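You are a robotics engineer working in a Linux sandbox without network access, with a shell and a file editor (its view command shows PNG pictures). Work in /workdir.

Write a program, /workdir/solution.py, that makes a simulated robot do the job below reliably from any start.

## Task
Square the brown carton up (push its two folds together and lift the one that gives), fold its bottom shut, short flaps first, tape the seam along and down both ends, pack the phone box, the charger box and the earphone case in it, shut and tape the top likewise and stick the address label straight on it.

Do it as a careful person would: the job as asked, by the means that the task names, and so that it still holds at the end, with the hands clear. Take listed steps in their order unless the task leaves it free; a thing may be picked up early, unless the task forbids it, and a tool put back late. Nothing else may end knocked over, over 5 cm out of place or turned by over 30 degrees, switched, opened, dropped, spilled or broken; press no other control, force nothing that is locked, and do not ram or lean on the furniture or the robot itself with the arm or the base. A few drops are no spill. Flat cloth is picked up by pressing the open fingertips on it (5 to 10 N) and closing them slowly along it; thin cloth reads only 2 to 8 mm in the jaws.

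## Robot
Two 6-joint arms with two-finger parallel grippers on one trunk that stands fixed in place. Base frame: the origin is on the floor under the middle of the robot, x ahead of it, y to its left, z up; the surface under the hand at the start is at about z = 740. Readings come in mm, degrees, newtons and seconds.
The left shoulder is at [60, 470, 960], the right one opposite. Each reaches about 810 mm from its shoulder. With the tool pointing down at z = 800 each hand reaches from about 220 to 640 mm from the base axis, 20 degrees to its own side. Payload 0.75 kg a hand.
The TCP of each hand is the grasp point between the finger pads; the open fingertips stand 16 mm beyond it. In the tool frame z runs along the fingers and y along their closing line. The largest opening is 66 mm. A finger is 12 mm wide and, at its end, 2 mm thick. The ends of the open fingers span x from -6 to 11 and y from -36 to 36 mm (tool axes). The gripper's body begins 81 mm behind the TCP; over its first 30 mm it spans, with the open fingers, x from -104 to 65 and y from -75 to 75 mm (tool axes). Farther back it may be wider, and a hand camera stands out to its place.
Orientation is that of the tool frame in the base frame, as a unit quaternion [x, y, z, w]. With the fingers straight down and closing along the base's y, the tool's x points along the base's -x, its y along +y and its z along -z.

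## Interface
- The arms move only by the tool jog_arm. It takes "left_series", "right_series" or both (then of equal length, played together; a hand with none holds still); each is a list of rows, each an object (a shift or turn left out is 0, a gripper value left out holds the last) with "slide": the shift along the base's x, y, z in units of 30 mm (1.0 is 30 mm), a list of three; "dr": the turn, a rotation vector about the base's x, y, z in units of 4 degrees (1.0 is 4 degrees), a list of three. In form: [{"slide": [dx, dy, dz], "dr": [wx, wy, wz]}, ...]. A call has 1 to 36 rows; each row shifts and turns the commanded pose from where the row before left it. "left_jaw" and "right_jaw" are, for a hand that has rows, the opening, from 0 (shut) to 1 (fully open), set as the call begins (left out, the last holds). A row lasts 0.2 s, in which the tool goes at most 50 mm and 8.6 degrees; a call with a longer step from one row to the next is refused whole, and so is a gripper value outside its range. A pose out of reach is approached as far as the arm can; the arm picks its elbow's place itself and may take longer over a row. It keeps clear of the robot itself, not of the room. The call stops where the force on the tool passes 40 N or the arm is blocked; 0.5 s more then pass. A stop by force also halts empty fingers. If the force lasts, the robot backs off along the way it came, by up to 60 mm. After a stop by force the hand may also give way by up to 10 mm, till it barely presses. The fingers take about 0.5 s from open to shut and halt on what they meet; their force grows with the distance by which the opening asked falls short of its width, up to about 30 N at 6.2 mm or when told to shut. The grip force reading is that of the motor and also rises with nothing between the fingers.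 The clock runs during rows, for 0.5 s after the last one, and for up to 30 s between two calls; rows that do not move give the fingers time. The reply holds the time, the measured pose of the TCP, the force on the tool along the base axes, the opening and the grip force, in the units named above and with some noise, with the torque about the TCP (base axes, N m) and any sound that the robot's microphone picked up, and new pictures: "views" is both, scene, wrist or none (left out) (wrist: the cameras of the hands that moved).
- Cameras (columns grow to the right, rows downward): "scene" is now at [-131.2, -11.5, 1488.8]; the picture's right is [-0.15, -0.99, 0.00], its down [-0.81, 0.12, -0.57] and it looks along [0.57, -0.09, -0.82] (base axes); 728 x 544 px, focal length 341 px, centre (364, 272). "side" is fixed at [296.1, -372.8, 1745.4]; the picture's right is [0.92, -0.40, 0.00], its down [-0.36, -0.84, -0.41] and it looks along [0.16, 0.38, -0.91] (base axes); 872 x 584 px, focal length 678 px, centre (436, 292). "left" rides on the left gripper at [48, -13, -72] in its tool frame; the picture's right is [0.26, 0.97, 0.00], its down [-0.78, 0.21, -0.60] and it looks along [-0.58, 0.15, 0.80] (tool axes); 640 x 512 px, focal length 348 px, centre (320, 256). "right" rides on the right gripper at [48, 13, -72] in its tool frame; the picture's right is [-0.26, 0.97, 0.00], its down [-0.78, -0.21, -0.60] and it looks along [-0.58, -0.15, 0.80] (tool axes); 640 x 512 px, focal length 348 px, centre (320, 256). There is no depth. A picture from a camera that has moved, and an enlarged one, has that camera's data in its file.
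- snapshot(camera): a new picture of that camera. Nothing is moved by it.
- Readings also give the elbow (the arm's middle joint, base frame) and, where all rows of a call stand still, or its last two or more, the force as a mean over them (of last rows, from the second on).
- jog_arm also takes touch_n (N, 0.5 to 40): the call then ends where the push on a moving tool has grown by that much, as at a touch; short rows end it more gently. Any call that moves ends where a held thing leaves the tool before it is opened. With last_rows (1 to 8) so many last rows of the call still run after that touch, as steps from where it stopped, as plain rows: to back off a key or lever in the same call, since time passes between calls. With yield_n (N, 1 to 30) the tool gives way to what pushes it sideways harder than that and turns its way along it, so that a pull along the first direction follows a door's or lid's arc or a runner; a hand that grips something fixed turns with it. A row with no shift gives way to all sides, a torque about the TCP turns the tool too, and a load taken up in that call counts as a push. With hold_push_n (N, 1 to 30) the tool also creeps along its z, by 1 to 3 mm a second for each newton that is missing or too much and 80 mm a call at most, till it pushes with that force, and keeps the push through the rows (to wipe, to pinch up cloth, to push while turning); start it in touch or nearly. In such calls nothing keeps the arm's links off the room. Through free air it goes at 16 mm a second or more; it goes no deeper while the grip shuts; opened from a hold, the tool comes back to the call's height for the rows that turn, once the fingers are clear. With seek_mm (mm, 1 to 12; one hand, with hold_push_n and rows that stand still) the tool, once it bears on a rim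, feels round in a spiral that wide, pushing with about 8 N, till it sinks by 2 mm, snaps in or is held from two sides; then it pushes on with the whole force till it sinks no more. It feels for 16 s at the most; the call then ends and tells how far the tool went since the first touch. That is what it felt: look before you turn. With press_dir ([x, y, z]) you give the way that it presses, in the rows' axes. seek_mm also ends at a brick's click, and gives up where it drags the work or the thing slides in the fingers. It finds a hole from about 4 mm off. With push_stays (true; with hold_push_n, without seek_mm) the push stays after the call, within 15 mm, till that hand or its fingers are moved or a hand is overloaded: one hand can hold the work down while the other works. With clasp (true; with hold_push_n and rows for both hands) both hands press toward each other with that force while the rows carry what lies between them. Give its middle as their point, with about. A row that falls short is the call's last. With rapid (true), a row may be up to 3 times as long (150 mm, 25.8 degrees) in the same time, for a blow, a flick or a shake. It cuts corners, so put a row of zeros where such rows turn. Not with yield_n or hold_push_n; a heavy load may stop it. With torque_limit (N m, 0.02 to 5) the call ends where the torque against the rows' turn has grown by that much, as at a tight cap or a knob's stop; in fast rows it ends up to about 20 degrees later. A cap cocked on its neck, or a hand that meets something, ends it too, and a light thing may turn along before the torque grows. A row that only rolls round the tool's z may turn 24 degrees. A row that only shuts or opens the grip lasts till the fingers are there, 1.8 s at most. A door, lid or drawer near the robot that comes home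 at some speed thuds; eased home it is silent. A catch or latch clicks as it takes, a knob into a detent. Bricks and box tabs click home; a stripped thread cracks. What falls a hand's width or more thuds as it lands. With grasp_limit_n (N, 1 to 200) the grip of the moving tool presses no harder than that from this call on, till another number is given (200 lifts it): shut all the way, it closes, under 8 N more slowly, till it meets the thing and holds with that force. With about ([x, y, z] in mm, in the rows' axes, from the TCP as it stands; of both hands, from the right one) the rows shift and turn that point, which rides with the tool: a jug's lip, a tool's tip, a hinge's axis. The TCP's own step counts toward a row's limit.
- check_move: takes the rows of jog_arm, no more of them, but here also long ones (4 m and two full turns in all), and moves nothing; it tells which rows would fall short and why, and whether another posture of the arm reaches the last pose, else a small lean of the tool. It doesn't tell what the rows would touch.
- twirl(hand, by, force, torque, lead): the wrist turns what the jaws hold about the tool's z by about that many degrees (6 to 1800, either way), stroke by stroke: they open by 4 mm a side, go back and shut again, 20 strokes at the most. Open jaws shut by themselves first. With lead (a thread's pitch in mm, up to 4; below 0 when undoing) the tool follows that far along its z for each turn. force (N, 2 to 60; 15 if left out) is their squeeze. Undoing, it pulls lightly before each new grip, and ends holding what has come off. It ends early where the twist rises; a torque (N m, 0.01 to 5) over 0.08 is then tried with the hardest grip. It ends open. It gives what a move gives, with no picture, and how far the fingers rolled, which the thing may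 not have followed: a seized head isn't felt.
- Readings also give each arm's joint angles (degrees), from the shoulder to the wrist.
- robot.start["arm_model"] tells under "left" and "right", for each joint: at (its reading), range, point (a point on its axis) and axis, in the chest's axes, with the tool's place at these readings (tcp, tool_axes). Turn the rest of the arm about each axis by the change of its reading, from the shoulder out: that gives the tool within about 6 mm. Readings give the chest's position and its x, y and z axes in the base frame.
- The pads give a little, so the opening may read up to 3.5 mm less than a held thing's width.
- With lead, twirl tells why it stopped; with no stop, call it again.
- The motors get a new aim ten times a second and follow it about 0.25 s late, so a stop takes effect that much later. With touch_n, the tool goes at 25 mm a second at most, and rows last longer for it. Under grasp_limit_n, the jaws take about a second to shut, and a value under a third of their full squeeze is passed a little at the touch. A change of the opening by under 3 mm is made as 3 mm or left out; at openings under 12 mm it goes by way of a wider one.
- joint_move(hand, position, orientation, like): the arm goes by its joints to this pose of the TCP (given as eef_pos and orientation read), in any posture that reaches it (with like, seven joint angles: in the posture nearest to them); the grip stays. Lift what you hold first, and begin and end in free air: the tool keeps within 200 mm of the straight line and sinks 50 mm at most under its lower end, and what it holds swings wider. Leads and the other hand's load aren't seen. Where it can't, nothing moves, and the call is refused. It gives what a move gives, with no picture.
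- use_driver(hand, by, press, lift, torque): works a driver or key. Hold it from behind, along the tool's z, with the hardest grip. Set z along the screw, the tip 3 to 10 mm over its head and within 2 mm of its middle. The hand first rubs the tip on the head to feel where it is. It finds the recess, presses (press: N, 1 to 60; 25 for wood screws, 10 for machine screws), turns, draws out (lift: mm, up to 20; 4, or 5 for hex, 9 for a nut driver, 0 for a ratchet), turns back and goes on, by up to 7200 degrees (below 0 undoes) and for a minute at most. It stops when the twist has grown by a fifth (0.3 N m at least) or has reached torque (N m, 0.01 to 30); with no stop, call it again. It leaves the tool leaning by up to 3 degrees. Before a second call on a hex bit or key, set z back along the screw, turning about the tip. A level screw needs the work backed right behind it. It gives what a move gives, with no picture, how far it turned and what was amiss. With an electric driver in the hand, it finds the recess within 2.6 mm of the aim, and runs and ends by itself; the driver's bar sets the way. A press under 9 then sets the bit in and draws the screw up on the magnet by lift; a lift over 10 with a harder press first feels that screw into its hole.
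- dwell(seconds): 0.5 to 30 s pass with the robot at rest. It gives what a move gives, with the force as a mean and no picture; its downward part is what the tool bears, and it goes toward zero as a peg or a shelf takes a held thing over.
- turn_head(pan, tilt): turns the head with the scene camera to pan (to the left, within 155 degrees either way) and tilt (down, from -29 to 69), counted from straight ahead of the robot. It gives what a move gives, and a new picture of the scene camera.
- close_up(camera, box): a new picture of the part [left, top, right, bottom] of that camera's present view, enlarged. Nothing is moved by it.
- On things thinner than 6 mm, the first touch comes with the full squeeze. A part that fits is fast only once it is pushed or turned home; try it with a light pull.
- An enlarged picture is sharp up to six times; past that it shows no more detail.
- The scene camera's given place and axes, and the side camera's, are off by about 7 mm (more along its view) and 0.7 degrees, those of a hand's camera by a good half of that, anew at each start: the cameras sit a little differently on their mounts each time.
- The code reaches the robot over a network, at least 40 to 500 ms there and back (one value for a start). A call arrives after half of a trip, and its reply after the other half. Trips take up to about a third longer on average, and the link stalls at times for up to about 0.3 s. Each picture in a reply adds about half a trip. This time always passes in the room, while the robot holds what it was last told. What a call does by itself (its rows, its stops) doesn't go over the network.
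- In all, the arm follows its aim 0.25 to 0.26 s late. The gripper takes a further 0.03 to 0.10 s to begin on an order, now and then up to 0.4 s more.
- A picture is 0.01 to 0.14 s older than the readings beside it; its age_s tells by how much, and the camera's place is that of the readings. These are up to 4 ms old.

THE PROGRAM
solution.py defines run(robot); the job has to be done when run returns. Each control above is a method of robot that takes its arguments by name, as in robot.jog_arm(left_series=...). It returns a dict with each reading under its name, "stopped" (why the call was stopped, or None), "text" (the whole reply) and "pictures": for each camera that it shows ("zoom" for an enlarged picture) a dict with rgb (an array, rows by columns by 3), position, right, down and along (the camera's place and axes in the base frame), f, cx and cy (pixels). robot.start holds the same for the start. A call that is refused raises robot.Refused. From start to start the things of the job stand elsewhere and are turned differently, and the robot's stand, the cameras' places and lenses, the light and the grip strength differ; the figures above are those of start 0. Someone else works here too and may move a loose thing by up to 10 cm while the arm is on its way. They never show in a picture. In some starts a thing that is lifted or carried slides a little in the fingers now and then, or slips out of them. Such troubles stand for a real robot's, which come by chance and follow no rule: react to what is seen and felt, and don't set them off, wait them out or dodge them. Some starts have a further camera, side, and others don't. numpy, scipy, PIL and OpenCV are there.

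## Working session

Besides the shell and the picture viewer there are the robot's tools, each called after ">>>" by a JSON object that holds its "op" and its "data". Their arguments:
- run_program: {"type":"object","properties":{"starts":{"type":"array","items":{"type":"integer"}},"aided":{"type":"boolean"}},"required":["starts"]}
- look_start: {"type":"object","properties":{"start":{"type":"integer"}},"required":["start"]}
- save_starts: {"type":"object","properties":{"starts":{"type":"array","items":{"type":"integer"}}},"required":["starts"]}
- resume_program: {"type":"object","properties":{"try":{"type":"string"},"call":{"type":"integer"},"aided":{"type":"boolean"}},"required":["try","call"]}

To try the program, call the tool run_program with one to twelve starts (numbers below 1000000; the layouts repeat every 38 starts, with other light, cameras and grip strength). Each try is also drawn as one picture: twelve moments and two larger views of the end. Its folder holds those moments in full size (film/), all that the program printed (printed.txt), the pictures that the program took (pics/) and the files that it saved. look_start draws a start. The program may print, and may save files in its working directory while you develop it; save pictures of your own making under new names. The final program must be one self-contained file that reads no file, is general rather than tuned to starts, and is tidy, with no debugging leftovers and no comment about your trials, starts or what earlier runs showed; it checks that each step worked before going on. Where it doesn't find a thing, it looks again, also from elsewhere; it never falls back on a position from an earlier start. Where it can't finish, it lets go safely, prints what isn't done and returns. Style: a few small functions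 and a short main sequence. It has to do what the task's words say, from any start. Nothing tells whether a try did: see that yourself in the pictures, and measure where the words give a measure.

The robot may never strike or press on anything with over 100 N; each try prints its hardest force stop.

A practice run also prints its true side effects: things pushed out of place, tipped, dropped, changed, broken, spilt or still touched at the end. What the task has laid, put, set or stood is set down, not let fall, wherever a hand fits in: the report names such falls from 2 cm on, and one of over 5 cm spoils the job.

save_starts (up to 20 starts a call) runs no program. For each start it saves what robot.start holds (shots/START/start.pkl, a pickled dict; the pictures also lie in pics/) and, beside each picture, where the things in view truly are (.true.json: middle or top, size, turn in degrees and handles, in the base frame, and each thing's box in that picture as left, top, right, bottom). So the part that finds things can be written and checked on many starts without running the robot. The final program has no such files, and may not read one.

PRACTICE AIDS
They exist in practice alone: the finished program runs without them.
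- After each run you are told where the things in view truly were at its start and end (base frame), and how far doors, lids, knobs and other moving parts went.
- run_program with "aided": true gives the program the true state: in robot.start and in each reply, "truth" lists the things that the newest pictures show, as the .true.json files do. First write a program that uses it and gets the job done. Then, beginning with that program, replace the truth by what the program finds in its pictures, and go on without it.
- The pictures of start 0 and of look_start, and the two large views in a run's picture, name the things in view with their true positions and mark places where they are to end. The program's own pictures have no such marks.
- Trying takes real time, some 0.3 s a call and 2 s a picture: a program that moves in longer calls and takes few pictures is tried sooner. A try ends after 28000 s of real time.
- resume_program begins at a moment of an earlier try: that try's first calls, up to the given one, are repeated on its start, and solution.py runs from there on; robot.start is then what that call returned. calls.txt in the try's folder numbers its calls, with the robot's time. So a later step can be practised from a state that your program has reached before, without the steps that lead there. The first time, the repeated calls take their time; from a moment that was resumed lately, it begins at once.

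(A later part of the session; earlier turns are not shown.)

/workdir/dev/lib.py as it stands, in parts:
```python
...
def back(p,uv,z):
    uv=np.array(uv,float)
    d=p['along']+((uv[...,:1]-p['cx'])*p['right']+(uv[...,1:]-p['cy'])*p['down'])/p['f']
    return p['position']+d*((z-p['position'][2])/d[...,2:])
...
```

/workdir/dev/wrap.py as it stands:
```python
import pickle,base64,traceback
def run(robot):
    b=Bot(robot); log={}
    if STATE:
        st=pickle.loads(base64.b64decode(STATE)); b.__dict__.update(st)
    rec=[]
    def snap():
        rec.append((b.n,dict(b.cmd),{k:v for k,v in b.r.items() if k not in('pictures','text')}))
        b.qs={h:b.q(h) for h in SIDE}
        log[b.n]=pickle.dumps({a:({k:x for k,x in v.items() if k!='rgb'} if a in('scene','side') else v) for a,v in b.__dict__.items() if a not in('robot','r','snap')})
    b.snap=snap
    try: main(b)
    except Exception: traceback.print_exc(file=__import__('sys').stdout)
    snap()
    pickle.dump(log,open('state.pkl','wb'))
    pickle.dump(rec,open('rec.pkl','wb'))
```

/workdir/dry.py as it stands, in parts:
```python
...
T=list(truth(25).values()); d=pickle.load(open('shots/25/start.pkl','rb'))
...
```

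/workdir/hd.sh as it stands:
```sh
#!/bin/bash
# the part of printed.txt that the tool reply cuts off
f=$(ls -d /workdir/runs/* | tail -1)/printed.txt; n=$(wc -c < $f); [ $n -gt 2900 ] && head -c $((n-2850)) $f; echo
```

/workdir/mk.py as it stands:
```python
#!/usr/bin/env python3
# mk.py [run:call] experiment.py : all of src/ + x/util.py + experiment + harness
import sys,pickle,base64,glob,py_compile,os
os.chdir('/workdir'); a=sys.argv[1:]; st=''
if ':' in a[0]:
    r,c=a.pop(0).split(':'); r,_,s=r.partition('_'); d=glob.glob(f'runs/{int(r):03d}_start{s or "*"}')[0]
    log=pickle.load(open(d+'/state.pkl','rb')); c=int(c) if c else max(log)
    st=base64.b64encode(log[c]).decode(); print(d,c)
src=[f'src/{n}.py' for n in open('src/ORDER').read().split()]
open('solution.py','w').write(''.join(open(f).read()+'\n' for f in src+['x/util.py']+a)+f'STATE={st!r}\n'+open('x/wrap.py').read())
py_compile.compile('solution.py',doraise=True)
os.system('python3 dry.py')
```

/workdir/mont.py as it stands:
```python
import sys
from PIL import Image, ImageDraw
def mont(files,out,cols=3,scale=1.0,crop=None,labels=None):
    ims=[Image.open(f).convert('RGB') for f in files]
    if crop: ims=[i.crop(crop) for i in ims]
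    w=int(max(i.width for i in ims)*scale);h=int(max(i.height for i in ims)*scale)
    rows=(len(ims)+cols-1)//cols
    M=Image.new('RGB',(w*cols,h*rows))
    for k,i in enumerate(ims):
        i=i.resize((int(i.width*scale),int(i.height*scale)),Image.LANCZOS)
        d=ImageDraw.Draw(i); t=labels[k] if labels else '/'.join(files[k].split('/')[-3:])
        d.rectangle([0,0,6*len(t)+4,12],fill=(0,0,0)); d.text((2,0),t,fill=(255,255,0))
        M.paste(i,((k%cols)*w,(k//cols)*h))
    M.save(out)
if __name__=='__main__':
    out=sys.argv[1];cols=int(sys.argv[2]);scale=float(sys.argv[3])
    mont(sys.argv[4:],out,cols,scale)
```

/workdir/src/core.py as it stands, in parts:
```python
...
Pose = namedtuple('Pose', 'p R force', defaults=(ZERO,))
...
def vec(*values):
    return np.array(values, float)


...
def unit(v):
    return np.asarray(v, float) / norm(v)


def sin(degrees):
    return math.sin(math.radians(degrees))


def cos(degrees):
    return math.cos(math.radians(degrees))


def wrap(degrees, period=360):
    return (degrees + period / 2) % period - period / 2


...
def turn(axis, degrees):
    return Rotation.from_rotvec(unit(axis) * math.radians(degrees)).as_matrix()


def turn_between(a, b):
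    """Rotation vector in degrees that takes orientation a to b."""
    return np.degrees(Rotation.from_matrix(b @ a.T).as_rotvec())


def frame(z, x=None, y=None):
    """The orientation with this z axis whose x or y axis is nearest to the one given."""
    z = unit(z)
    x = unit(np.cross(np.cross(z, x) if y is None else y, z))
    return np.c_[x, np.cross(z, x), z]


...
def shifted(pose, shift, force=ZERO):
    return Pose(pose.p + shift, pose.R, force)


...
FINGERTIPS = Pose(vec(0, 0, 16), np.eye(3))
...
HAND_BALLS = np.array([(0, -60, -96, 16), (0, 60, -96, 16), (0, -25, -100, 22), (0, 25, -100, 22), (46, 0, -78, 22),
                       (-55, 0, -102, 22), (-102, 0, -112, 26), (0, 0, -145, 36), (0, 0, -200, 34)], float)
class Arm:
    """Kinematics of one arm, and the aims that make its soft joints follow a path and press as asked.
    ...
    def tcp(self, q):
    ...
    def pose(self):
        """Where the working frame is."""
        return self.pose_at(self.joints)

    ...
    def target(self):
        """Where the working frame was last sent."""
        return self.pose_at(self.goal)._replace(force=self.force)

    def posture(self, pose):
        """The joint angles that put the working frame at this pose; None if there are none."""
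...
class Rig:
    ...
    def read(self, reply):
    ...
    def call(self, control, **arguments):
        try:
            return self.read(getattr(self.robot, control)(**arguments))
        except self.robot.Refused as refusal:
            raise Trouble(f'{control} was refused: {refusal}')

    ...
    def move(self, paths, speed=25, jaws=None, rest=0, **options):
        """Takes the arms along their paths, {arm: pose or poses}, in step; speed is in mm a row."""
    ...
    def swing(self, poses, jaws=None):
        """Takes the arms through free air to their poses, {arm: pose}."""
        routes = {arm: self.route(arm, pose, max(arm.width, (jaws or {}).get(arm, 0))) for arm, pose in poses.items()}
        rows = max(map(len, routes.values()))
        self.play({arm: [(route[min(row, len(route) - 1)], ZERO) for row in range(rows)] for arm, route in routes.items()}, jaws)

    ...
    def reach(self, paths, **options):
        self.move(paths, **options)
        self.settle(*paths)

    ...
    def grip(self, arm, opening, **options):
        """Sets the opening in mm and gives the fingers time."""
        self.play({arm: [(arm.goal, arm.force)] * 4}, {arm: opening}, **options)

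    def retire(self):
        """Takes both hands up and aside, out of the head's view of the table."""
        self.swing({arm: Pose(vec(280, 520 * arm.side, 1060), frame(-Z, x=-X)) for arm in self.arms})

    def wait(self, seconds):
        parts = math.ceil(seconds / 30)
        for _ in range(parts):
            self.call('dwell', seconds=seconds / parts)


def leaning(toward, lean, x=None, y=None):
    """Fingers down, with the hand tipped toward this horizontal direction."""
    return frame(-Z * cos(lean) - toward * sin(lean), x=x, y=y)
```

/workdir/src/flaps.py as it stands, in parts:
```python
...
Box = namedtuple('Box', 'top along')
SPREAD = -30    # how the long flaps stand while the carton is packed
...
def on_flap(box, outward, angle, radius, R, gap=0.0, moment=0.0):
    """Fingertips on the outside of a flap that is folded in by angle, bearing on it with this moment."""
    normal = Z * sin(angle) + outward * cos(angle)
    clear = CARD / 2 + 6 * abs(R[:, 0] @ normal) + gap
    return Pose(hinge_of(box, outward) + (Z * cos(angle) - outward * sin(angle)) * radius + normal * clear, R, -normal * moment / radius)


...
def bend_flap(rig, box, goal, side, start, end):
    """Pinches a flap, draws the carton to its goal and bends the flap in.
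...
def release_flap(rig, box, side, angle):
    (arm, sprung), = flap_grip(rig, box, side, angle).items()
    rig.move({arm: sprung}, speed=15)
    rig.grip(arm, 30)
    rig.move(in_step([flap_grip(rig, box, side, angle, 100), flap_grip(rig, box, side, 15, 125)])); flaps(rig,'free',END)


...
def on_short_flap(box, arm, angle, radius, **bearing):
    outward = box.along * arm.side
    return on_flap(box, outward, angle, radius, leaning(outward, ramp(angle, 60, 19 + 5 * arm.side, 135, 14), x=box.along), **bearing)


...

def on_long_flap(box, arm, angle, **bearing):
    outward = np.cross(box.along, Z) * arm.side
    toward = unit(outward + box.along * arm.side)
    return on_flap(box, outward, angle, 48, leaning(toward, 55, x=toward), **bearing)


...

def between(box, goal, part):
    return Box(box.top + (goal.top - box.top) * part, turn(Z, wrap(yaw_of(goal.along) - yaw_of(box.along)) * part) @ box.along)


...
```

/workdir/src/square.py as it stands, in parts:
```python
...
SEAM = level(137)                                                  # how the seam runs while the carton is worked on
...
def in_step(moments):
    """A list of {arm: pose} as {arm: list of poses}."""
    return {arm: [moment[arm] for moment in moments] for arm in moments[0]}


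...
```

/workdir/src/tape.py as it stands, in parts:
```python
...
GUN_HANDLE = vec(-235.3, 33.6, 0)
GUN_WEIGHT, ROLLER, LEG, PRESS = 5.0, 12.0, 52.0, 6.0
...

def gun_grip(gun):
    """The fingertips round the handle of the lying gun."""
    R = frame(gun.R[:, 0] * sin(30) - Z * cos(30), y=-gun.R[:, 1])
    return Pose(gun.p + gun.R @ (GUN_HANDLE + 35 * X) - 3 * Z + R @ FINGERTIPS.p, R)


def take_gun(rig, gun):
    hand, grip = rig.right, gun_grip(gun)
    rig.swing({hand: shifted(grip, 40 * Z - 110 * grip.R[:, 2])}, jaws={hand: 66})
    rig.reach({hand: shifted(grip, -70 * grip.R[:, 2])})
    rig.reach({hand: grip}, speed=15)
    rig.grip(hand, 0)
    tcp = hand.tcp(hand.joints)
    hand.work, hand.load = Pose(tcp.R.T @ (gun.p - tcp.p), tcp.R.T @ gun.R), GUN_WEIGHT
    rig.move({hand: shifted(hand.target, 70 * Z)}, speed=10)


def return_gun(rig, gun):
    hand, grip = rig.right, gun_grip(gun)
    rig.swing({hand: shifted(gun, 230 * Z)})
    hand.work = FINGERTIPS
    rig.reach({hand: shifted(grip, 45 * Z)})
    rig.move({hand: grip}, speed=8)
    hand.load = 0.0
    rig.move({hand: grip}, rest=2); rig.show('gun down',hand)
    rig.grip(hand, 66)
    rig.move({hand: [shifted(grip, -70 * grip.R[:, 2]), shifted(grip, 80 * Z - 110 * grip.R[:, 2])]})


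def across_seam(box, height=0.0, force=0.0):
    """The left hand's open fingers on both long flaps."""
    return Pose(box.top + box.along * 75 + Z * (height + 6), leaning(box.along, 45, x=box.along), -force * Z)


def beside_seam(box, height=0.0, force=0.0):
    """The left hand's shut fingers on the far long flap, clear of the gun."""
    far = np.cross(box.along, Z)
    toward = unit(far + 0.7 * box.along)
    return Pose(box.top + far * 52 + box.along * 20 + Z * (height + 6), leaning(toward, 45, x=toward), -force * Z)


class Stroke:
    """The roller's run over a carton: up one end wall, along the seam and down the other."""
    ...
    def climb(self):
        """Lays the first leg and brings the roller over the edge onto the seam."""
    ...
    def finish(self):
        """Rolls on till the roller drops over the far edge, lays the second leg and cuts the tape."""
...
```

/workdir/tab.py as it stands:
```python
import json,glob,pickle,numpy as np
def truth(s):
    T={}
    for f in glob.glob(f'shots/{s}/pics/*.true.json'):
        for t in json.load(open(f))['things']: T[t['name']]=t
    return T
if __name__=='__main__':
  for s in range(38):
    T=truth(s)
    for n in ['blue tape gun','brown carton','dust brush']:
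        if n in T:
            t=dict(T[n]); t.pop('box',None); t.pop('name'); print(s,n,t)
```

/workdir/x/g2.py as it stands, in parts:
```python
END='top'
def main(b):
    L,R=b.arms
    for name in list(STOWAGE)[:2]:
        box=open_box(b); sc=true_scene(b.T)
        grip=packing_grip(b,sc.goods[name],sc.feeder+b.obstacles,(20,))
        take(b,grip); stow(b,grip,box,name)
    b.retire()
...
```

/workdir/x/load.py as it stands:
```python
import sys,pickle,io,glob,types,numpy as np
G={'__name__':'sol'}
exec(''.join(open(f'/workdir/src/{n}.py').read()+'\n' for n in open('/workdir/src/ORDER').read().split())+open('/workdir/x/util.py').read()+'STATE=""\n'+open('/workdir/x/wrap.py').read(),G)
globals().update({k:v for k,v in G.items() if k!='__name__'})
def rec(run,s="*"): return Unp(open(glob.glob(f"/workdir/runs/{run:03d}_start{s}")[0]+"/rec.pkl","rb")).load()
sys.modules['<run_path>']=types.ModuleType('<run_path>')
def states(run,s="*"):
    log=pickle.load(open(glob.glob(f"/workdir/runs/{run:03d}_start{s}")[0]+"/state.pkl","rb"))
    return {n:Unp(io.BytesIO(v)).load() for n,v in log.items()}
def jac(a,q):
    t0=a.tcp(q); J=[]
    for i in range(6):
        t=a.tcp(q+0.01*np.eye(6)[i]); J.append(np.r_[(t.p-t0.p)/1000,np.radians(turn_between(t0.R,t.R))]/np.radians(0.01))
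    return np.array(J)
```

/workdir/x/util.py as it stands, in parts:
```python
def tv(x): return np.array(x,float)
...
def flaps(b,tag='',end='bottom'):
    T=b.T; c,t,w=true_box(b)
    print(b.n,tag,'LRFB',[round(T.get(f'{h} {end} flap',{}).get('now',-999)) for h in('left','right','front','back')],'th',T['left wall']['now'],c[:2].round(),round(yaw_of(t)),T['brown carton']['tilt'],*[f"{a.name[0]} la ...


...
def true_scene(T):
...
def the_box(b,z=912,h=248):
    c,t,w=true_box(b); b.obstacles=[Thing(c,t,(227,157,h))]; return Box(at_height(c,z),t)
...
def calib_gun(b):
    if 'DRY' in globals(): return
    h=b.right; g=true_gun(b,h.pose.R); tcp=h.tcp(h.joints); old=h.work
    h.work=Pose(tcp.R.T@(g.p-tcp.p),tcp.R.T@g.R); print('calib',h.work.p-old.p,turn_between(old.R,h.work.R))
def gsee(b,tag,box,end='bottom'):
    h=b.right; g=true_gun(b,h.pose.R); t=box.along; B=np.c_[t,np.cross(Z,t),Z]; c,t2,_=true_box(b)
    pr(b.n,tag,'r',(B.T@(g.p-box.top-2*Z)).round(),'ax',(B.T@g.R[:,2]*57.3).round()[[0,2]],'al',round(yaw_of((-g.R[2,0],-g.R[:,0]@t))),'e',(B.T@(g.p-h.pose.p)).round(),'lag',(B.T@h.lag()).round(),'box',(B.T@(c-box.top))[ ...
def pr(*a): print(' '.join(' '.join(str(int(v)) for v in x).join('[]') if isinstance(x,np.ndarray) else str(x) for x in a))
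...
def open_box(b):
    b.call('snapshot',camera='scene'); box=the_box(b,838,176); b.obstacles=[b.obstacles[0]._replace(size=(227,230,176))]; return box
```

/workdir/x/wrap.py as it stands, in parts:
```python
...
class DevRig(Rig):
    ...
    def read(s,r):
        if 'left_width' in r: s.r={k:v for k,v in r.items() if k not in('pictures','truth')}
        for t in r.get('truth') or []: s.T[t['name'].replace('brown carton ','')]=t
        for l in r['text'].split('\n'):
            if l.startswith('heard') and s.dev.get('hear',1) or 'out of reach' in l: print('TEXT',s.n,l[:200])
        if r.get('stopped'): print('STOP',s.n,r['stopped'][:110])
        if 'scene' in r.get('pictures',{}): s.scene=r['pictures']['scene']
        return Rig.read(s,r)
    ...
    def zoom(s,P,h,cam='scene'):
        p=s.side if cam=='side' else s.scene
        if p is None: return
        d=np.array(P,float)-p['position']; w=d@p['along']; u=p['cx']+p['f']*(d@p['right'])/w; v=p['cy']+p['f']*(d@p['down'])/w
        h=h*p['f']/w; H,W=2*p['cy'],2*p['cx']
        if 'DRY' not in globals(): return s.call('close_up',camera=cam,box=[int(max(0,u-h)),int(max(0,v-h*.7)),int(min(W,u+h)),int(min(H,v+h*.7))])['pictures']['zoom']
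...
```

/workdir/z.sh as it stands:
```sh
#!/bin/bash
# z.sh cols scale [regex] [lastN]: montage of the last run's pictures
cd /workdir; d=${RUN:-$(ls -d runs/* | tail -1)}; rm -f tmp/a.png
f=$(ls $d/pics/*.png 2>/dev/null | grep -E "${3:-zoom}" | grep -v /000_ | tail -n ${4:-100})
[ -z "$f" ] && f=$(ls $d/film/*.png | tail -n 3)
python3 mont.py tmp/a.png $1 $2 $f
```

```bash
cd /workdir
python3 - <<'E'
s=open('src/flaps.py').read()
a=s.index("def on_long_flap"); b=s.index("def between")
s=s[:a]+'''def on_long_flap(box, arm, angle, rest=None, gap=0.0):
    """Shut fingers on the long flap of this hand, pushing against the spring of a crease that rests at rest."""
    outward = np.cross(box.along, Z) * arm.side
    toward = unit(outward + box.along * arm.side)
    moment = 0.0 if rest is None else min(5 * (angle - rest + 5), 350)
    return on_flap(box, outward, angle, 52, leaning(toward, 55, x=toward), gap, moment)


def fold_long_flaps(rig, box, arms, rest):
    """Folds in the long flaps of these hands, and leaves the hands pressing on them."""
    def hands(angle, **bearing):
        return {arm: on_long_flap(box, arm, angle, **bearing) for arm in arms}

    rig.swing(hands(rest - 25, gap=35), jaws={arm: 0 for arm in arms})
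    rig.reach(hands(rest - 15, gap=10)); flaps(rig,'ready',END)
    for a in np.arange(90,rest+5,-25)[::-1]:
        rig.move(in_step([hands(x,rest=rest) for x in (a-12,a)]), speed=12); flaps(rig,a,END)


def shut_packed(rig, box):
    """Folds the long flaps one by one: the goods leave the right short flap too high for them unless it is held down."""
    left, right = rig.arms

    def holding(angle, gap=0.0):
        return {right: shifted(on_short_flap(box, right, angle, 45, gap=gap), np.cross(Z, box.along) * 30)}

    rig.reach(holding(70, gap=15))
    rig.move(holding(100), speed=10); flaps(rig,'held',END)
    bend_flap(rig, box, box, 270, SPREAD, 55)
    release_flap(rig, box, 270, 25)
    fold_long_flaps(rig, box, [left], 25)
    rig.move({left: left.target._replace(force=-11 * Z)})
    rig.move(holding(70, gap=90)); flaps(rig,'let go',END)
    fold_long_flaps(rig, box, [right], SPREAD)


def across_seam(box, height=0.0, force=0.0):
    """The left hand's open fingers on both long flaps."""
    return Pose(box.top + box.along * 75 + Z * (height + 6), leaning(box.along, 45, x=box.along), -force * Z)


def hold_shut(rig, box):
    """Lets the left hand take both long flaps over, which frees the right one."""
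    left, right = rig.arms
    rig.wait(20)
    rig.move({left: [on_long_flap(box, left, angle, gap=gap) for angle, gap in ((70, 0), (50, 5), (60, 50))]}, speed=15); flaps(rig,'left off',END)
    rig.move({left: across_seam(box, 75)}, jaws={left: 66})
    rig.reach({left: across_seam(box, 60)})
    rig.move({left: [across_seam(box, 0, 4), across_seam(box, 0, 15)]}, speed=10); flaps(rig,'across',END)
    rig.move({right: [on_long_flap(box, right, 90), on_long_flap(box, right, 70, gap=70)]}); flaps(rig,'right off',END)


'''+s[b:]
open('src/flaps.py','w').write(s)
s=open('src/tape.py').read()
a=s.index("def across_seam"); b=s.index("def beside_seam")
s=s[:a]+s[b:]
open('src/tape.py','w').write(s)
open('x/g3.py','w').write('''END='top'
def main(b):
    L,R=b.arms
    box=open_box(b); b.dev['box']=box
    shut_packed(b,box)
    hold_shut(b,box)
''')
E
./mk.py 97:318 x/g3.py
```

```text
dry right: [  24.  -11.   50.   14.   45. -154.] .. [ 36.  32. 144.  97. 107.  79.] left: [  38.   15.   75.  -72.   11. -101.] .. [ 78.  45. 104.  77.  68.  84.]
runs/097_start25 318  left hold_shut:772 [ 86. -44.  11. -86.] [98. 66. 32. 59.]
```

```bash
cd /workdir && ./z.sh 2 1 left 4
```

```text
(no output)
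```

View /workdir/tmp/a.png

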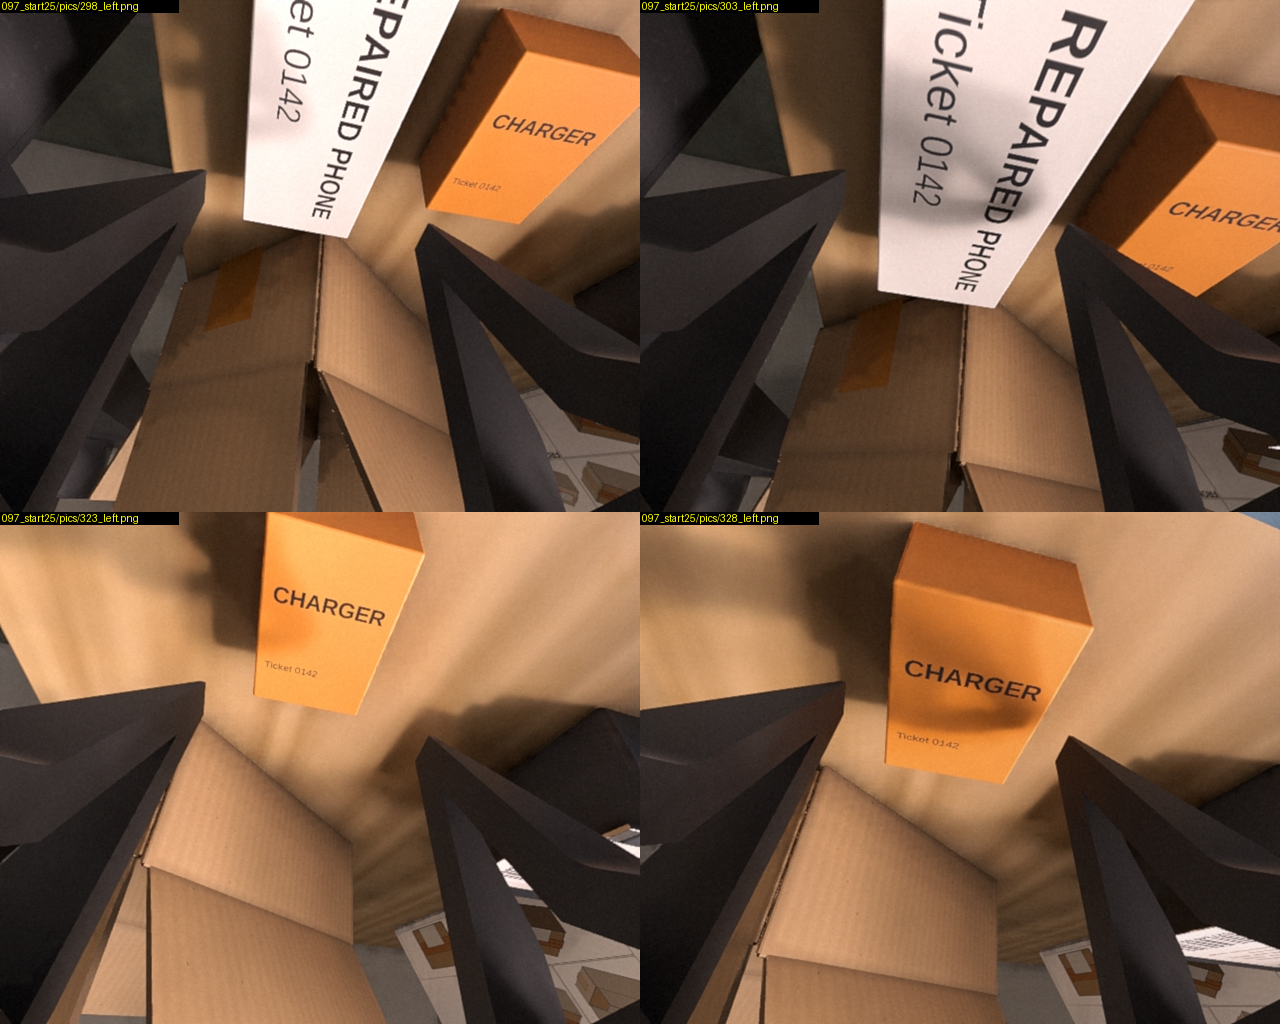

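```bash
cd /workdir && sed -i 's/    rig.move({left: across_seam(box, 75)}, jaws={left: 66})/    rig.swing({left: across_seam(box, 80)}, jaws={left: 66})/' src/flaps.py && sed -i 's/    hold_shut(b,box)/    b.obstacles=[]; hold_shut(b,box)/' x/g3.py && ./mk.py 97:318 x/g3.py
```

```text
dry right: [  24.  -11.   50.   14.   45. -154.] .. [ 36.  32. 144.  97. 107.  79.] left: [  38.   15.   75.  -72.   17. -101.] .. [ 78.  45. 104.  77.  68.  84.]
runs/097_start25 318
```

>>> {"op": "resume_program", "data": {"try": "097_start25", "call": 318, "aided": true}}

```text
start 25: the program ran to its end; ended at 855 s after 40 calls; force stops 0; side effects: post carton back top is still touched; post carton front top is still touched; picture: runs/098_start25/film.png
truly, at the start (base frame, mm): brown carton middle [430.0, -145.0, 742.0], turned -90.0 degrees; phone box middle [320.0, 80.0, 757.0], turned -88.0 degrees; brown carton inside top [388.0, -145.0, 818.0], turned -90.0 degrees; charger box middle [396.0, 152.0, 757.0], turned 4.0 degrees; earphone case middle [604.0, -40.0, 752.0], turned -114.0 degrees; address label middle [585.0, 80.0, 815.0], turned -90.0 degrees; brown carton back wall middle [430.0, -295.0, 751.0], turned to 178.0 degrees (shut 90.0, open 0.0); brown carton back top flap middle [516.0, -295.0, 751.0], turned to 0.0 degrees (shut 90.0, open 0.0); brown carton back bottom flap middle [344.0, -295.0, 751.0], turned to 0.0 degrees (shut 90.0, open 0.0); brown carton front top flap middle [516.0, -145.0, 742.0], turned to 0.0 degrees (shut 90.0, open 0.0); brown carton left wall middle [430.0, -110.0, 748.0], turned to 2.0 degrees (shut 90.0, open 0.0); brown carton left top flap middle [512.0, -110.0, 748.0], turned to 0.0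 degrees (shut 90.0, open 0.0); brown carton front bottom flap middle [344.0, -145.0, 742.0], turned to 0.0 degrees (shut 90.0, open 0.0); brown carton left bottom flap middle [348.0, -110.0, 748.0], turned to 0.0 degrees (shut 90.0, open 0.0); blue tape gun middle [464.0, -543.0, 769.0], turned 5.0 degrees; yellow test lead middle [325.0, 336.0, 743.0]
truly, at the end (base frame, mm): brown carton middle [327.0, -149.0, 790.0], turned 134.0 degrees; phone box middle [431.0, -88.0, 764.0], turned -48.0 degrees; brown carton inside top [382.0, -96.0, 748.0], turned 134.0 degrees; charger box middle [368.0, -135.0, 763.0], turned 39.0 degrees; earphone case middle [604.0, -40.0, 752.0], turned -114.0 degrees; address label middle [585.0, 80.0, 815.0], turned -90.0 degrees; brown carton right top flap middle [330.0, -39.0, 831.0], turned to 94.1 degrees (shut 90.0, open 0.0); brown carton right wall middle [302.0, -13.0, 790.0], turned to 87.4 degrees (shut 90.0, open 0.0); brown carton back top flap middle [405.0, -64.0, 838.0], turned to 90.2 degrees (shut 90.0, open 0.0); brown carton front top flap middle [354.0, -122.0, 838.0], turned to 90.3 degrees (shut 90.0, open 0.0); brown carton right bottom flap middle [330.0, -39.0, 745.0], turned to 89.7 degrees (shut 90.0, open 0.0); brown carton left top flap middle [430.0, -147.0, 834.0], turned to 90.0 degrees (shut 90.0, open 0.0); brown carton back wall middle [433.0, -38.0, 790.0], turned to 92.6 degrees (shut 90.0, open 0.0); brown carton back bottom flap middle [405.0, -64.0, 742.0], turned to 90.0 degrees (shut 90.0, open 0.0); brown carton front bottom flap middle [354.0, -122.0, 742.0], turned to 90.0 degrees (shut 90.0, open 0.0); brown carton left wall middle [457.0, -174.0, 790.0], turned to 87.4 degrees (shut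 90.0, open 0.0)
truly, parts that move: brown carton back wall turns from 90 (shut) to 0 (open) degrees: 178 at the start, 92.6 to 178 on the way, 92.6 at the end; brown carton back top flap turns from 90 (shut) to 0 (open) degrees: 0 at the start, -28.8 to 90.4 on the way, 90.2 at the end; brown carton back bottom flap turns from 90 (shut) to 0 (open) degrees: 0 at the start, 0 to 90.3 on the way, 90 at the end; brown carton front top flap turns from 90 (shut) to 0 (open) degrees: 0 at the start, -33.1 to 90.3 on the way, 90.3 at the end; brown carton left wall turns from 90 (shut) to 0 (open) degrees: 2 at the start, 2 to 87.4 on the way, 87.4 at the end; brown carton left top flap turns from 90 (shut) to 0 (open) degrees: 0 at the start, -0.6 to 132.9 on the way, 90 at the end; brown carton front bottom flap turns from 90 (shut) to 0 (open) degrees: 0 at the start, 0 to 90.2 on the way, 90 at the end; brown carton left bottom flap turns from 90 (shut) to 0 (open) degrees: 0 at the start, 0 to 90 on the way, 89.7 at the end
322 held LRFB [93, 94, -32, -29] th 87.4 [377. -93.] 136 90 l lag[ 1.  2. -2.] F10 r lag[ 1.  0. -3.] F6
328 bent LRFB [98, 94, -32, 52] th 87.4 [379. -95.] 135 88 l lag[1. 6. 1.] F11 r lag[-2. -1.  0.] F3
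331 free LRFB [97, 94, -32, 22] th 87.4 [380. -93.] 134 90 l lag[ 3.  7. -8.] F11 r lag[-3. -1.  0.] F3
336 ready LRFB [97, 94, -32, 22] th 87.4 [380. -93.] 134 90 l lag[ 3. -0. -6.] F4 r lag[-3. -1.  1.] F2
337 40 LRFB [98, 94, -32, 40] th 87.4 [380. -93.] 134 90 l lag[ 2.  9. -2.] F8 r lag[-3. -1.  1.] F3
338 65 LRFB [98, 94, -32, 71] th 87.4 [380. -93.] 134 90 l lag[ 2. 10. -0.] F11 r lag[-3. -2.  1.] F2
339 90 LRFB [98, 94, -32, 90] th 87.4 [380. -93.] 134 90 l lag[ 0. -2. -6.] F17 r lag[-3. -2.  1.] F3
341 let go LRFB [91, 94, -32, 90] th 87.4 [380. -93.] 134 90 l lag[ 1. -1. -5.] F20 r lag[-1. -0.  1.] F6
345 ready LRFB [91, 94, -32, 90] th 87.4 [380. -93.] 134 90 l lag[ 1. -1. -5.] F21 r lag[ 0.  0. -1.] F7
346 -10 LRFB [91, 94, -8, 90] th 87.4 [380. -93.] 134 90 l lag[ 1. -1. -5.] F20 r lag[-1.  2. -1.] F10
347 15 LRFB [91, 94, 16, 90] th 87.4 [380. -93.] 134 90 l lag[ 1. -1. -5.] F20 r lag[-1.  3. -2.] F10
348 40 LRFB [91, 94, 40, 90] th 87.4 [380. -93.] 134 90 l lag[ 1. -1. -5.] F20 r lag[ 0.  3. -1.] F13
349 65 LRFB [91, 94, 65, 90] th 87.4 [380. -93.] 134 90 l lag[ 1. -1. -5.] F20 r lag[0. 3. 0.] F12
350 90 LRFB [91, 94, 90, 90] th 87.4 [380. -93.] 134 90 l lag[ 1. -1. -5.] F20 r lag[-2. -0.  1.] F10
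352 left off LRFB [90, 94, 90, 53] th 87.4 [380. -93.] 134 90 l lag[ 3.  3. -4.] F6 r lag[-1.  2.  1.] F7
357 across LRFB [90, 94, 90, 90] th 87.4 [380. -93.] 134 90 l lag[ 0.  1. -1.] F21 r lag[-1.  2.  1.] F8
358 right off LRFB [90, 94, 90, 90] th 87.4 [380. -93.] 134 90 l lag[ 0.  0. -1.] F22 r lag[ 2. -4.  3.] F9
```

```bash
cd /workdir
cat >> src/tape.py <<'E'


def tape_seam(rig, box, gun):
    """Tapes the seam that the left hand holds shut, and lays the gun back."""
    left, right = rig.arms
    stroke = Stroke(rig, box)
    take_gun(rig, gun); calib_gun(rig)
    rig.move({right: shifted(right.target, 150 * Z)}); calib_gun(rig)
    rig.swing({right: stroke.pose(-190, 30, -30)}); calib_gun(rig)
    rig.reach({right: stroke.pose(-165, -LEG, -48)}); calib_gun(rig)
    stroke.climb()
    rig.move({left: [across_seam(box), across_seam(box, 40)]})
    rig.move({left: beside_seam(box, 40)}, jaws={left: 0})
    rig.move({left: [beside_seam(box, 0, 3), beside_seam(box, 0, 14)]}, speed=12)
    rig.heard.clear()
    stroke.finish()
    rig.move({left: [beside_seam(box), beside_seam(box, 80)]})
    rig.retire(left)
    return_gun(rig, gun)
E
python3 - <<'E'
s=open('src/core.py').read()
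s=s.replace('''    def retire(self):
        """Takes both hands up and aside, out of the head's view of the table."""
        self.swing({arm: Pose(vec(280, 520 * arm.side, 1060), frame(-Z, x=-X)) for arm in self.arms})''','''    def retire(self, *arms):
        """Takes the hands up and aside, out of the head's view of the table."""
        self.swing({arm: Pose(vec(280, 520 * arm.side, 1060), frame(-Z, x=-X)) for arm in arms or self.arms})''')
open('src/core.py','w').write(s)
s=open('x/util.py').read()
s=s.replace("' '.join(b.heard[b.dev.get('nh',0):])); b.dev['nh']=len(b.heard)","' '.join(b.dev.pop('news',[])))").replace("print('calib',h.work.p-old.p,turn_between(old.R,h.work.R))","pr('calib',h.work.p-old.p,turn_between(old.R,h.work.R))")
open('x/util.py','w').write(s)
s=open('x/wrap.py').read()
s=s.replace("            if l.startswith('heard') and s.dev.get('hear',1) or","            if l.startswith('heard'): s.dev.setdefault('news',[]).append(l[7:])\n            if l.startswith('heard') and s.dev.get('hear',1) or")
open('x/wrap.py','w').write(s)
open('x/g4.py','w').write('''END='top'
def main(b):
    L,R=b.arms; b.dev['hear']=0
    b.call('snapshot',camera='scene'); box=the_box(b,838,102)
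    tape_seam(b,box,true_scene(b.T).gun)
    b.retire(); b.call('snapshot',camera='scene'); flaps(b,'end',END); b.zoom(box.top,170); b.zoom(box.top,170,'side'); b.zoom(tv(b.T['address label']['centre']),110)
''')
E
./mk.py 98:358 x/g4.py
```

```text
dry right: [ -31.  -25.   56.  -79.    9. -109.] .. [ 99.  55. 143. 108.  94. 138.] left: [-13. -25.  68. -66.  11. -88.] .. [ 69.  44. 112.  52.  94.  83.]
runs/098_start25 358  right go:865 [114. -19.   9. -42.] [115.  39.  11.  14.]
  right go:865 [114. -53.  10.  29.] [115. -34.  14.  48.]
  left tape_seam:917 [ 71. -40.  11. -83.] [99. 51. 52. 49.]
```

```bash
cd /workdir && cat > tmp/s.py <<'E'
exec(open('x/load.py').read())
R=Arm('right')
gun=Pose(vec(606,-580,769),np.eye(3))
for a in (30,38,45):
    M=frame(X*sin(a)-Z*cos(a),y=-Y); grip=Pose(gun.p+GUN_HANDLE+35*X-3*Z+M@FINGERTIPS.p,M); tcp=Pose(grip.p-16*M[:,2],M)
    R.work=FINGERTIPS; print(a,'pick',R.posture(grip).round(),'x',M[:,0],'table clearance',round(min((tcp.p+M@h[:3])[2]-h[3] for h in HAND_BALLS)-740))
    R.work=Pose(M.T@(gun.p-tcp.p),M.T@gun.R)
    for top in (vec(372,-106,912),vec(372,-87,838),vec(420,-57,838),vec(372,-106,838)):
        s=Stroke(None,Box(top,SEAM))
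        Q=[R.posture(s.pose(*p)) for p in [(-125,-52,-48),(-125,6,-42),(-98,19,-20),(-95,12,-12),(-70,12,-4),(-50,12,5),(-20,12,9),(20,12,15),(60,12,28),(100,12,42),(128,-20,58),(125,-64,58),(125,-64,40)]]
        print('  q5',[None if q is None else round(q[4]) for q in Q],'q3>',round(min(q[2] for q in Q if q is not None)))
E
python3 tmp/s.py
```

```text
30 pick [-17.  20. 141. 138.  13.  27.] x [ 0.9 -0.   0.5] table clearance 46
  q5 [65, 63, 46, 39, 29, 23, 23, 31, 47, 62, 73, 72, 60] q3> 77
  q5 [62, 59, 39, 30, 18, 9, 12, 24, 43, 59, 72, 71, 58] q3> 75
  q5 [60, 57, 38, 30, 20, 11, 12, 22, 39, 55, 67, 67, 54] q3> 65
  q5 [64, 61, 41, 33, 20, 9, 11, 23, 42, 59, 72, 71, 58] q3> 82
38 pick [-19.  22. 145. 153.  26.  10.] x [ 0.8 -0.   0.6] table clearance 25
  q5 [71, 70, 54, 47, 40, 35, 36, 42, 56, 70, 81, 79, 66] q3> 67
  q5 [66, 64, 44, 36, 27, 21, 24, 32, 49, 66, 78, 77, 63] q3> 65
  q5 [66, 64, 45, 38, 29, 24, 25, 31, 47, 63, 75, 73, 60] q3> 53
  q5 [68, 66, 46, 38, 28, 21, 22, 31, 48, 65, 78, 76, 62] q3> 72
45 pick [-21.  25. 148. 157.  39.   4.] x [ 0.7 -0.   0.7] table clearance 7
  q5 [77, 77, 62, 56, 49, 46, 47, 51, 64, 78, 88, 85, 73] q3> 56
  q5 [71, 70, 51, 44, 36, 32, 34, 41, 56, 73, 85, 83, 68] q3> 54
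  q5 [72, 72, 54, 46, 39, 35, 36, 41, 55, 71, 84, 81, 66] q3> 38
  q5 [73, 72, 53, 45, 37, 32, 33, 40, 55, 71, 84, 82, 67] q3> 63
```

```bash
cd /workdir && cat > tmp/s.py <<'E'
exec(open('x/load.py').read())
from tab import truth
R=Arm('right'); seen=set()
for s in range(38):
    g=truth(s).get('blue tape gun')
    if not g: print(s,'none'); continue
    G=turn(Z,g['yaw']); gun=Pose(tv(g['centre'])+G@vec(141.5,-50.5,0),G); out=[]
    for roll in (0,8,-8):
        M=turn(G[:,0],roll)@frame(G[:,0]*sin(35)-Z*cos(35),y=-G[:,1]); grip=Pose(gun.p+G@(GUN_HANDLE+35*X)-3*Z+M@FINGERTIPS.p,M)
        Q=[R.posture(p) for p in (grip,shifted(grip,-70*M[:,2]),shifted(grip,70*Z),shifted(grip,220*Z))]
        out.append(' '.join('---' if q is None else f'{q[3]:.0f}/{q[4]:.0f}' for q in Q))
    print(s,g['centre'][:2],g['yaw'],*out,sep=' | ')
E
python3 tmp/s.py
```

```text
0 none
1 none
2 none
3 none
4 none
5 none
6 none
7 none
8 none
9 none
10 none
11 none
12 none
13 none
14 none
15 none
16 | [474.0, -463.0] | 17.0 | 127/21 96/20 83/17 27/39 | 106/26 81/28 75/26 36/46 | 155/21 131/13 108/9 16/33
17 none
18 none
19 none
20 none
21 none
22 none
23 none
24 none
25 | [464.0, -543.0] | 5.0 | 130/22 98/19 85/16 26/39 | 108/26 82/28 76/25 35/46 | 158/21 135/13 113/8 14/33
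26 none
27 | [461.0, -437.0] | 21.0 | 129/23 97/20 85/17 28/40 | 107/27 81/29 76/26 36/47 | 156/22 131/14 111/10 16/34
28 | [492.0, -484.0] | 8.0 | 142/18 110/14 87/11 20/35 | 117/22 90/23 80/20 31/41 | 173/18 164/10 --- 4/31
29 | [514.0, -543.0] | 5.0 | 122/17 92/16 73/15 24/38 | 100/23 79/25 70/24 33/44 | 156/15 131/9 88/6 11/32
30 none
31 none
32 | [480.0, -426.0] | 17.0 | 140/20 108/15 89/12 21/36 | 116/24 89/24 80/21 32/42 | 169/20 157/11 --- 7/32
33 none
34 none
35 | [534.0, -552.0] | -6.0 | 153/11 119/7 62/6 9/33 | 121/16 94/16 73/15 24/37 | -162/12 -140/7 --- ---
36 none
37 none
```

```bash
cd /workdir && python3 - <<'E'
s=open('src/tape.py').read()
a=s.index("def gun_grip"); b=s.index("def take_gun")
s=s[:a]+'''def gun_grip(arm, gun):
    """The fingertips round the handle of the lying gun, rolled as far as it takes to keep the wrist off its limits."""
    for roll in (0, 4, 8, 12):
        R = turn(gun.R[:, 0], roll) @ frame(gun.R[:, 0] * sin(35) - Z * cos(35), y=-gun.R[:, 1])
        grip = Pose(gun.p + gun.R @ (GUN_HANDLE + 35 * X) - 3 * Z + R @ FINGERTIPS.p, R)
        postures = [arm.posture(shifted(grip, up * Z)) for up in (0, 70)]
        if all(q is not None and abs(q[3]) < 145 and q[4] > 13 for q in postures):
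            break
    return grip


'''+s[b:]
s=s.replace("    hand, grip = rig.right, gun_grip(gun)\n    rig.swing({hand: shifted(grip, 40","    hand, grip = rig.right, gun_grip(rig.right, gun)\n    rig.swing({hand: shifted(grip, 40")
s=s.replace("    rig.move({hand: shifted(hand.target, 70 * Z)}, speed=10)\n","    rig.move({hand: shifted(hand.target, 70 * Z)}, speed=10)\n    return grip\n")
s=s.replace("def return_gun(rig, gun):\n    hand, grip = rig.right, gun_grip(gun)","def return_gun(rig, gun, grip):\n    hand = rig.right")
s=s.replace("    take_gun(rig, gun); calib","    grip = take_gun(rig, gun); calib").replace("    return_gun(rig, gun)\n","    return_gun(rig, gun, grip)\n")
s=s.replace("    rig.move({left: beside_seam(box, 40)}, jaws={left: 0})","    rig.swing({left: beside_seam(box, 40)}, jaws={left: 0})")
s=s.replace("    rig.reach({right: stroke.pose(-165, -LEG, -48)}); calib_gun(rig)\n","""    for st in ((-150,40,-48),(-150,40,-10)):
        rig.reach({right: stroke.pose(*st)}); calib_gun(rig); rig.call('snapshot',camera='left'); rig.call('snapshot',camera='scene'); rig.zoom(box.top-box.along*150+100*Z,200)
    rig.reach({right: [stroke.pose(-165, 30, -48), stroke.pose(-165, -LEG, -48)]}); calib_gun(rig)
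""")
open('src/tape.py','w').write(s)
E
./mk.py 98:358 x/g4.py
```

```text
dry right: [ -35.  -25.   47.  -74.   17. -109.] .. [ 99.  59. 147. 124.  94. 131.] left: [-13. -25.  68. -66.  17. -88.] .. [ 69.  44. 112.  52.  94.  83.]
runs/098_start25 358
```

>>> {"op": "resume_program", "data": {"try": "098_start25", "call": 358, "aided": true}}

```text
start 25: the program ran to its end; ended at 1006 s after 81 calls; force stops 0; side effects: none; picture: runs/099_start25/film.png
truly, at the start (base frame, mm): brown carton middle [430.0, -145.0, 742.0], turned -90.0 degrees; phone box middle [320.0, 80.0, 757.0], turned -88.0 degrees; brown carton inside top [388.0, -145.0, 818.0], turned -90.0 degrees; charger box middle [396.0, 152.0, 757.0], turned 4.0 degrees; earphone case middle [604.0, -40.0, 752.0], turned -114.0 degrees; address label middle [585.0, 80.0, 815.0], turned -90.0 degrees; brown carton back wall middle [430.0, -295.0, 751.0], turned to 178.0 degrees (shut 90.0, open 0.0); brown carton back top flap middle [516.0, -295.0, 751.0], turned to 0.0 degrees (shut 90.0, open 0.0); brown carton back bottom flap middle [344.0, -295.0, 751.0], turned to 0.0 degrees (shut 90.0, open 0.0); brown carton front top flap middle [516.0, -145.0, 742.0], turned to 0.0 degrees (shut 90.0, open 0.0); brown carton left wall middle [430.0, -110.0, 748.0], turned to 2.0 degrees (shut 90.0, open 0.0); brown carton left top flap middle [512.0, -110.0, 748.0], turned to 0.0 degrees (shut 90.0, open 0.0); brown carton front bottom flap middle [344.0, -145.0, 742.0], turned to 0.0 degrees (shut 90.0, open 0.0); brown carton left bottom flap middle [348.0, -110.0, 748.0], turned to 0.0 degrees (shut 90.0, open 0.0); blue tape gun middle [464.0, -543.0, 769.0], turned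 5.0 degrees; yellow test lead middle [325.0, 336.0, 743.0]
truly, at the end (base frame, mm): brown carton middle [328.0, -150.0, 790.0], turned 134.0 degrees; phone box middle [432.0, -90.0, 764.0], turned -48.0 degrees; charger box middle [369.0, -137.0, 763.0], turned 39.0 degrees; earphone case middle [604.0, -40.0, 752.0], turned -114.0 degrees; address label middle [585.0, 80.0, 815.0], turned -90.0 degrees; yellow banana plug middle [303.0, 483.0, 746.0], turned 0.0 degrees; yellow banana plug middle [347.0, 483.0, 746.0], turned 0.0 degrees; white usb plug middle [408.0, 481.0, 744.0], turned 0.0 degrees; white usb plug middle [452.0, 481.0, 744.0], turned 0.0 degrees; blue tape gun middle [471.0, -546.0, 769.0], turned 9.0 degrees; yellow test lead middle [325.0, 336.0, 743.0]; white test lead middle [430.0, 339.0, 742.0]; bench meter middle [600.0, 600.0, 790.0], turned -90.0 degrees
truly, parts that move: brown carton back wall turns from 90 (shut) to 0 (open) degrees: 178 at the start, 92.5 to 178 on the way, 92.5 at the end; brown carton back top flap turns from 90 (shut) to 0 (open) degrees: 0 at the start, -28.7 to 90.4 on the way, 90.3 at the end; brown carton back bottom flap turns from 90 (shut) to 0 (open) degrees: 0 at the start, 0 to 90.1 on the way, 90 at the end; brown carton front top flap turns from 90 (shut) to 0 (open) degrees: 0 at the start, -32 to 90.3 on the way, 90.3 at the end; brown carton left wall turns from 90 (shut) to 0 (open) degrees: 2 at the start, 2 to 87.5 on the way, 87.5 at the end; brown carton left top flap turns from 90 (shut) to 0 (open) degrees: 0 at the start, 0 to 99.1 on the way, 90 at the end; brown carton front bottom flap turns from 90 (shut) to 0 (open) degrees: 0 at the start, 0 to 90.1 on the way, 90 at the end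; brown carton left bottom flap turns from 90 (shut) to 0 (open) degrees: 0 at the start, 0 to 89.8 on the way, 89.7 at the end
1 -1]
calib [0 0 0] [0 0 0]
calib [1 0 1] [0 0 1]
calib [-4 1 0] [0 0 0]
395 [-125 -52 -48 6] r [-127 3 -52] ax [0 0] al -48 e [-1 2 -3] lag [0 0 -3] box [0 0] rip
396 [-125 -8 -45 6] r [-127 4 -10] ax [-1 0] al -44 e [-2 3 -5] lag [-2 -2 -4] box [0 0] snap, rip
397 [-98 19 -20 1] r [-99 -1 20] ax [0 0] al -20 e [-4 4 -7] lag [-4 5 -8] box [1 1] rip
398 [-95 12 -12 1 6] r [-97 3 11] ax [-1 0] al -12 e [-2 4 -5] lag [-1 1 -4] box [1 1] 
399 [-70 12 -3 1 6] r [-72 2 11] ax [-1 0] al -3 e [-5 5 -5] lag [-3 3 -4] box [1 1] rip
400 [-45 12 6 1 6] r [-53 6 11] ax [1 0] al 6 e [-9 6 -7] lag [-2 3 -6] box [1 1] rip
401 [-20 12 9 1 6] r [-39 -1 12] ax [1 0] al 11 e [-11 6 -5] lag [7 10 -5] box [1 1] rip
402 [5 12 13 1 6] r [-17 3 11] ax [2 0] al 15 e [-14 6 -4] lag [7 11 -4] box [1 1] rip
406 [30 12 18 1 6] r [11 7 12] ax [1 0] al 20 e [-15 6 -3] lag [3 9 -3] box [1 1] rip
407 [55 12 27 1 6] r [36 8 12] ax [0 0] al 29 e [-14 5 -1] lag [5 7 0] box [1 1] rip
408 [80 12 35 1 6] r [62 5 11] ax [2 -1] al 37 e [-15 4 1] lag [2 7 2] box [1 1] rip
409 [95 12 40 1 6] r [77 5 12] ax [2 -1] al 42 e [-15 6 1] lag [2 7 0] box [1 1] rip
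410 [101 12 42 1 6] r [85 7 11] ax [2 -1] al 43 e [-14 5 1] lag [1 6 0] box [1 1] 
411 [107 12 42 1 6] r [91 4 11] ax [2 -1] al 43 e [-13 5 2] lag [2 7 1] box [1 1] rip
412 [113 12 42 1 6] r [95 6 13] ax [2 -1] al 44 e [-17 5 3] lag [1 6 0] box [1 1] 
413 [119 12 42 1 6] r [104 5 11] ax [2 -1] al 43 e [-15 5 1] lag [-1 7 0] box [1 1] 
414 [125 12 42 1 6] r [110 4 11] ax [2 -1] al 43 e [-13 5 2] lag [1 7 1] box [1 1] 
415 [131 12 42 1 6] r [123 8 3] ax [3 -1] al 42 e [-15 5 2] lag [-7 4 9] box [1 1] 
416 [143 -20 58] r [128 -2 -8] ax [1 -1] al 60 e [-14 6 4] lag [1 7 -9] box [0 0] 
419 settled r [131 4 -17] ax [2 0] al 59 e [-12 6 3] lag [0 2 -2] box [0 0] 
420 [140 -22 58 -3 1] r [126 5 -22] ax [2 0] al 58 e [-11 6 1] lag [2 1 0] box [0 0] 
421 [140 -24 58 -6 2] r [125 6 -29] ax [1 1] al 58 e [-9 4 -1] lag [6 -2 2] box [0 0] rip
422 [135 -40 58 -6 2] r [125 8 -47] ax [1 1] al 57 e [-8 5 -3] lag [1 -3 3] box [0 0] rip
423 [135 -64 58 -6 2] r [125 8 -70] ax [1 1] al 57 e [-8 6 -2] lag [2 -2 3] box [0 0] snap, rip
424 [135 -64 48 -6] r [125 4 -67] ax [2 1] al 47 e [-3 6 -7] lag [6 2 -6] box [0 0] 
425 [170 70 30] r [169 4 64] ax [2 1] al 25 e [0 7 -7] lag [1 3 -2] box [0 0] snap
[432] gun down R[ 424. -571.  756.] lag[-5.  3. -3.] F[-3.  2.  5.] w22
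436 end LRFB [90, 94, 90, 90] th 87.5 [381. -94.] 134 90 l lag[-3. -7. -0.] F3 r lag[-2. -0. -3.] F5
```

```bash
cd /workdir && ./hd.sh; ls runs/099_start25/pics; python3 mont.py tmp/a.png 3 0.75 $(ls runs/099_start25/pics/*.png | grep -E 'left|zoom')
```

```text
425_scene.json
425_scene.png
443_left.json
443_left.png
444_scene.json
444_scene.png
445_zoom.json
445_zoom.png
450_left.json
450_left.png
451_scene.json
451_scene.png
452_zoom.json
452_zoom.png
503_scene.json
503_scene.png
504_zoom.json
504_zoom.png
505_zoom.json
505_zoom.png
506_zoom.json
506_zoom.png
```

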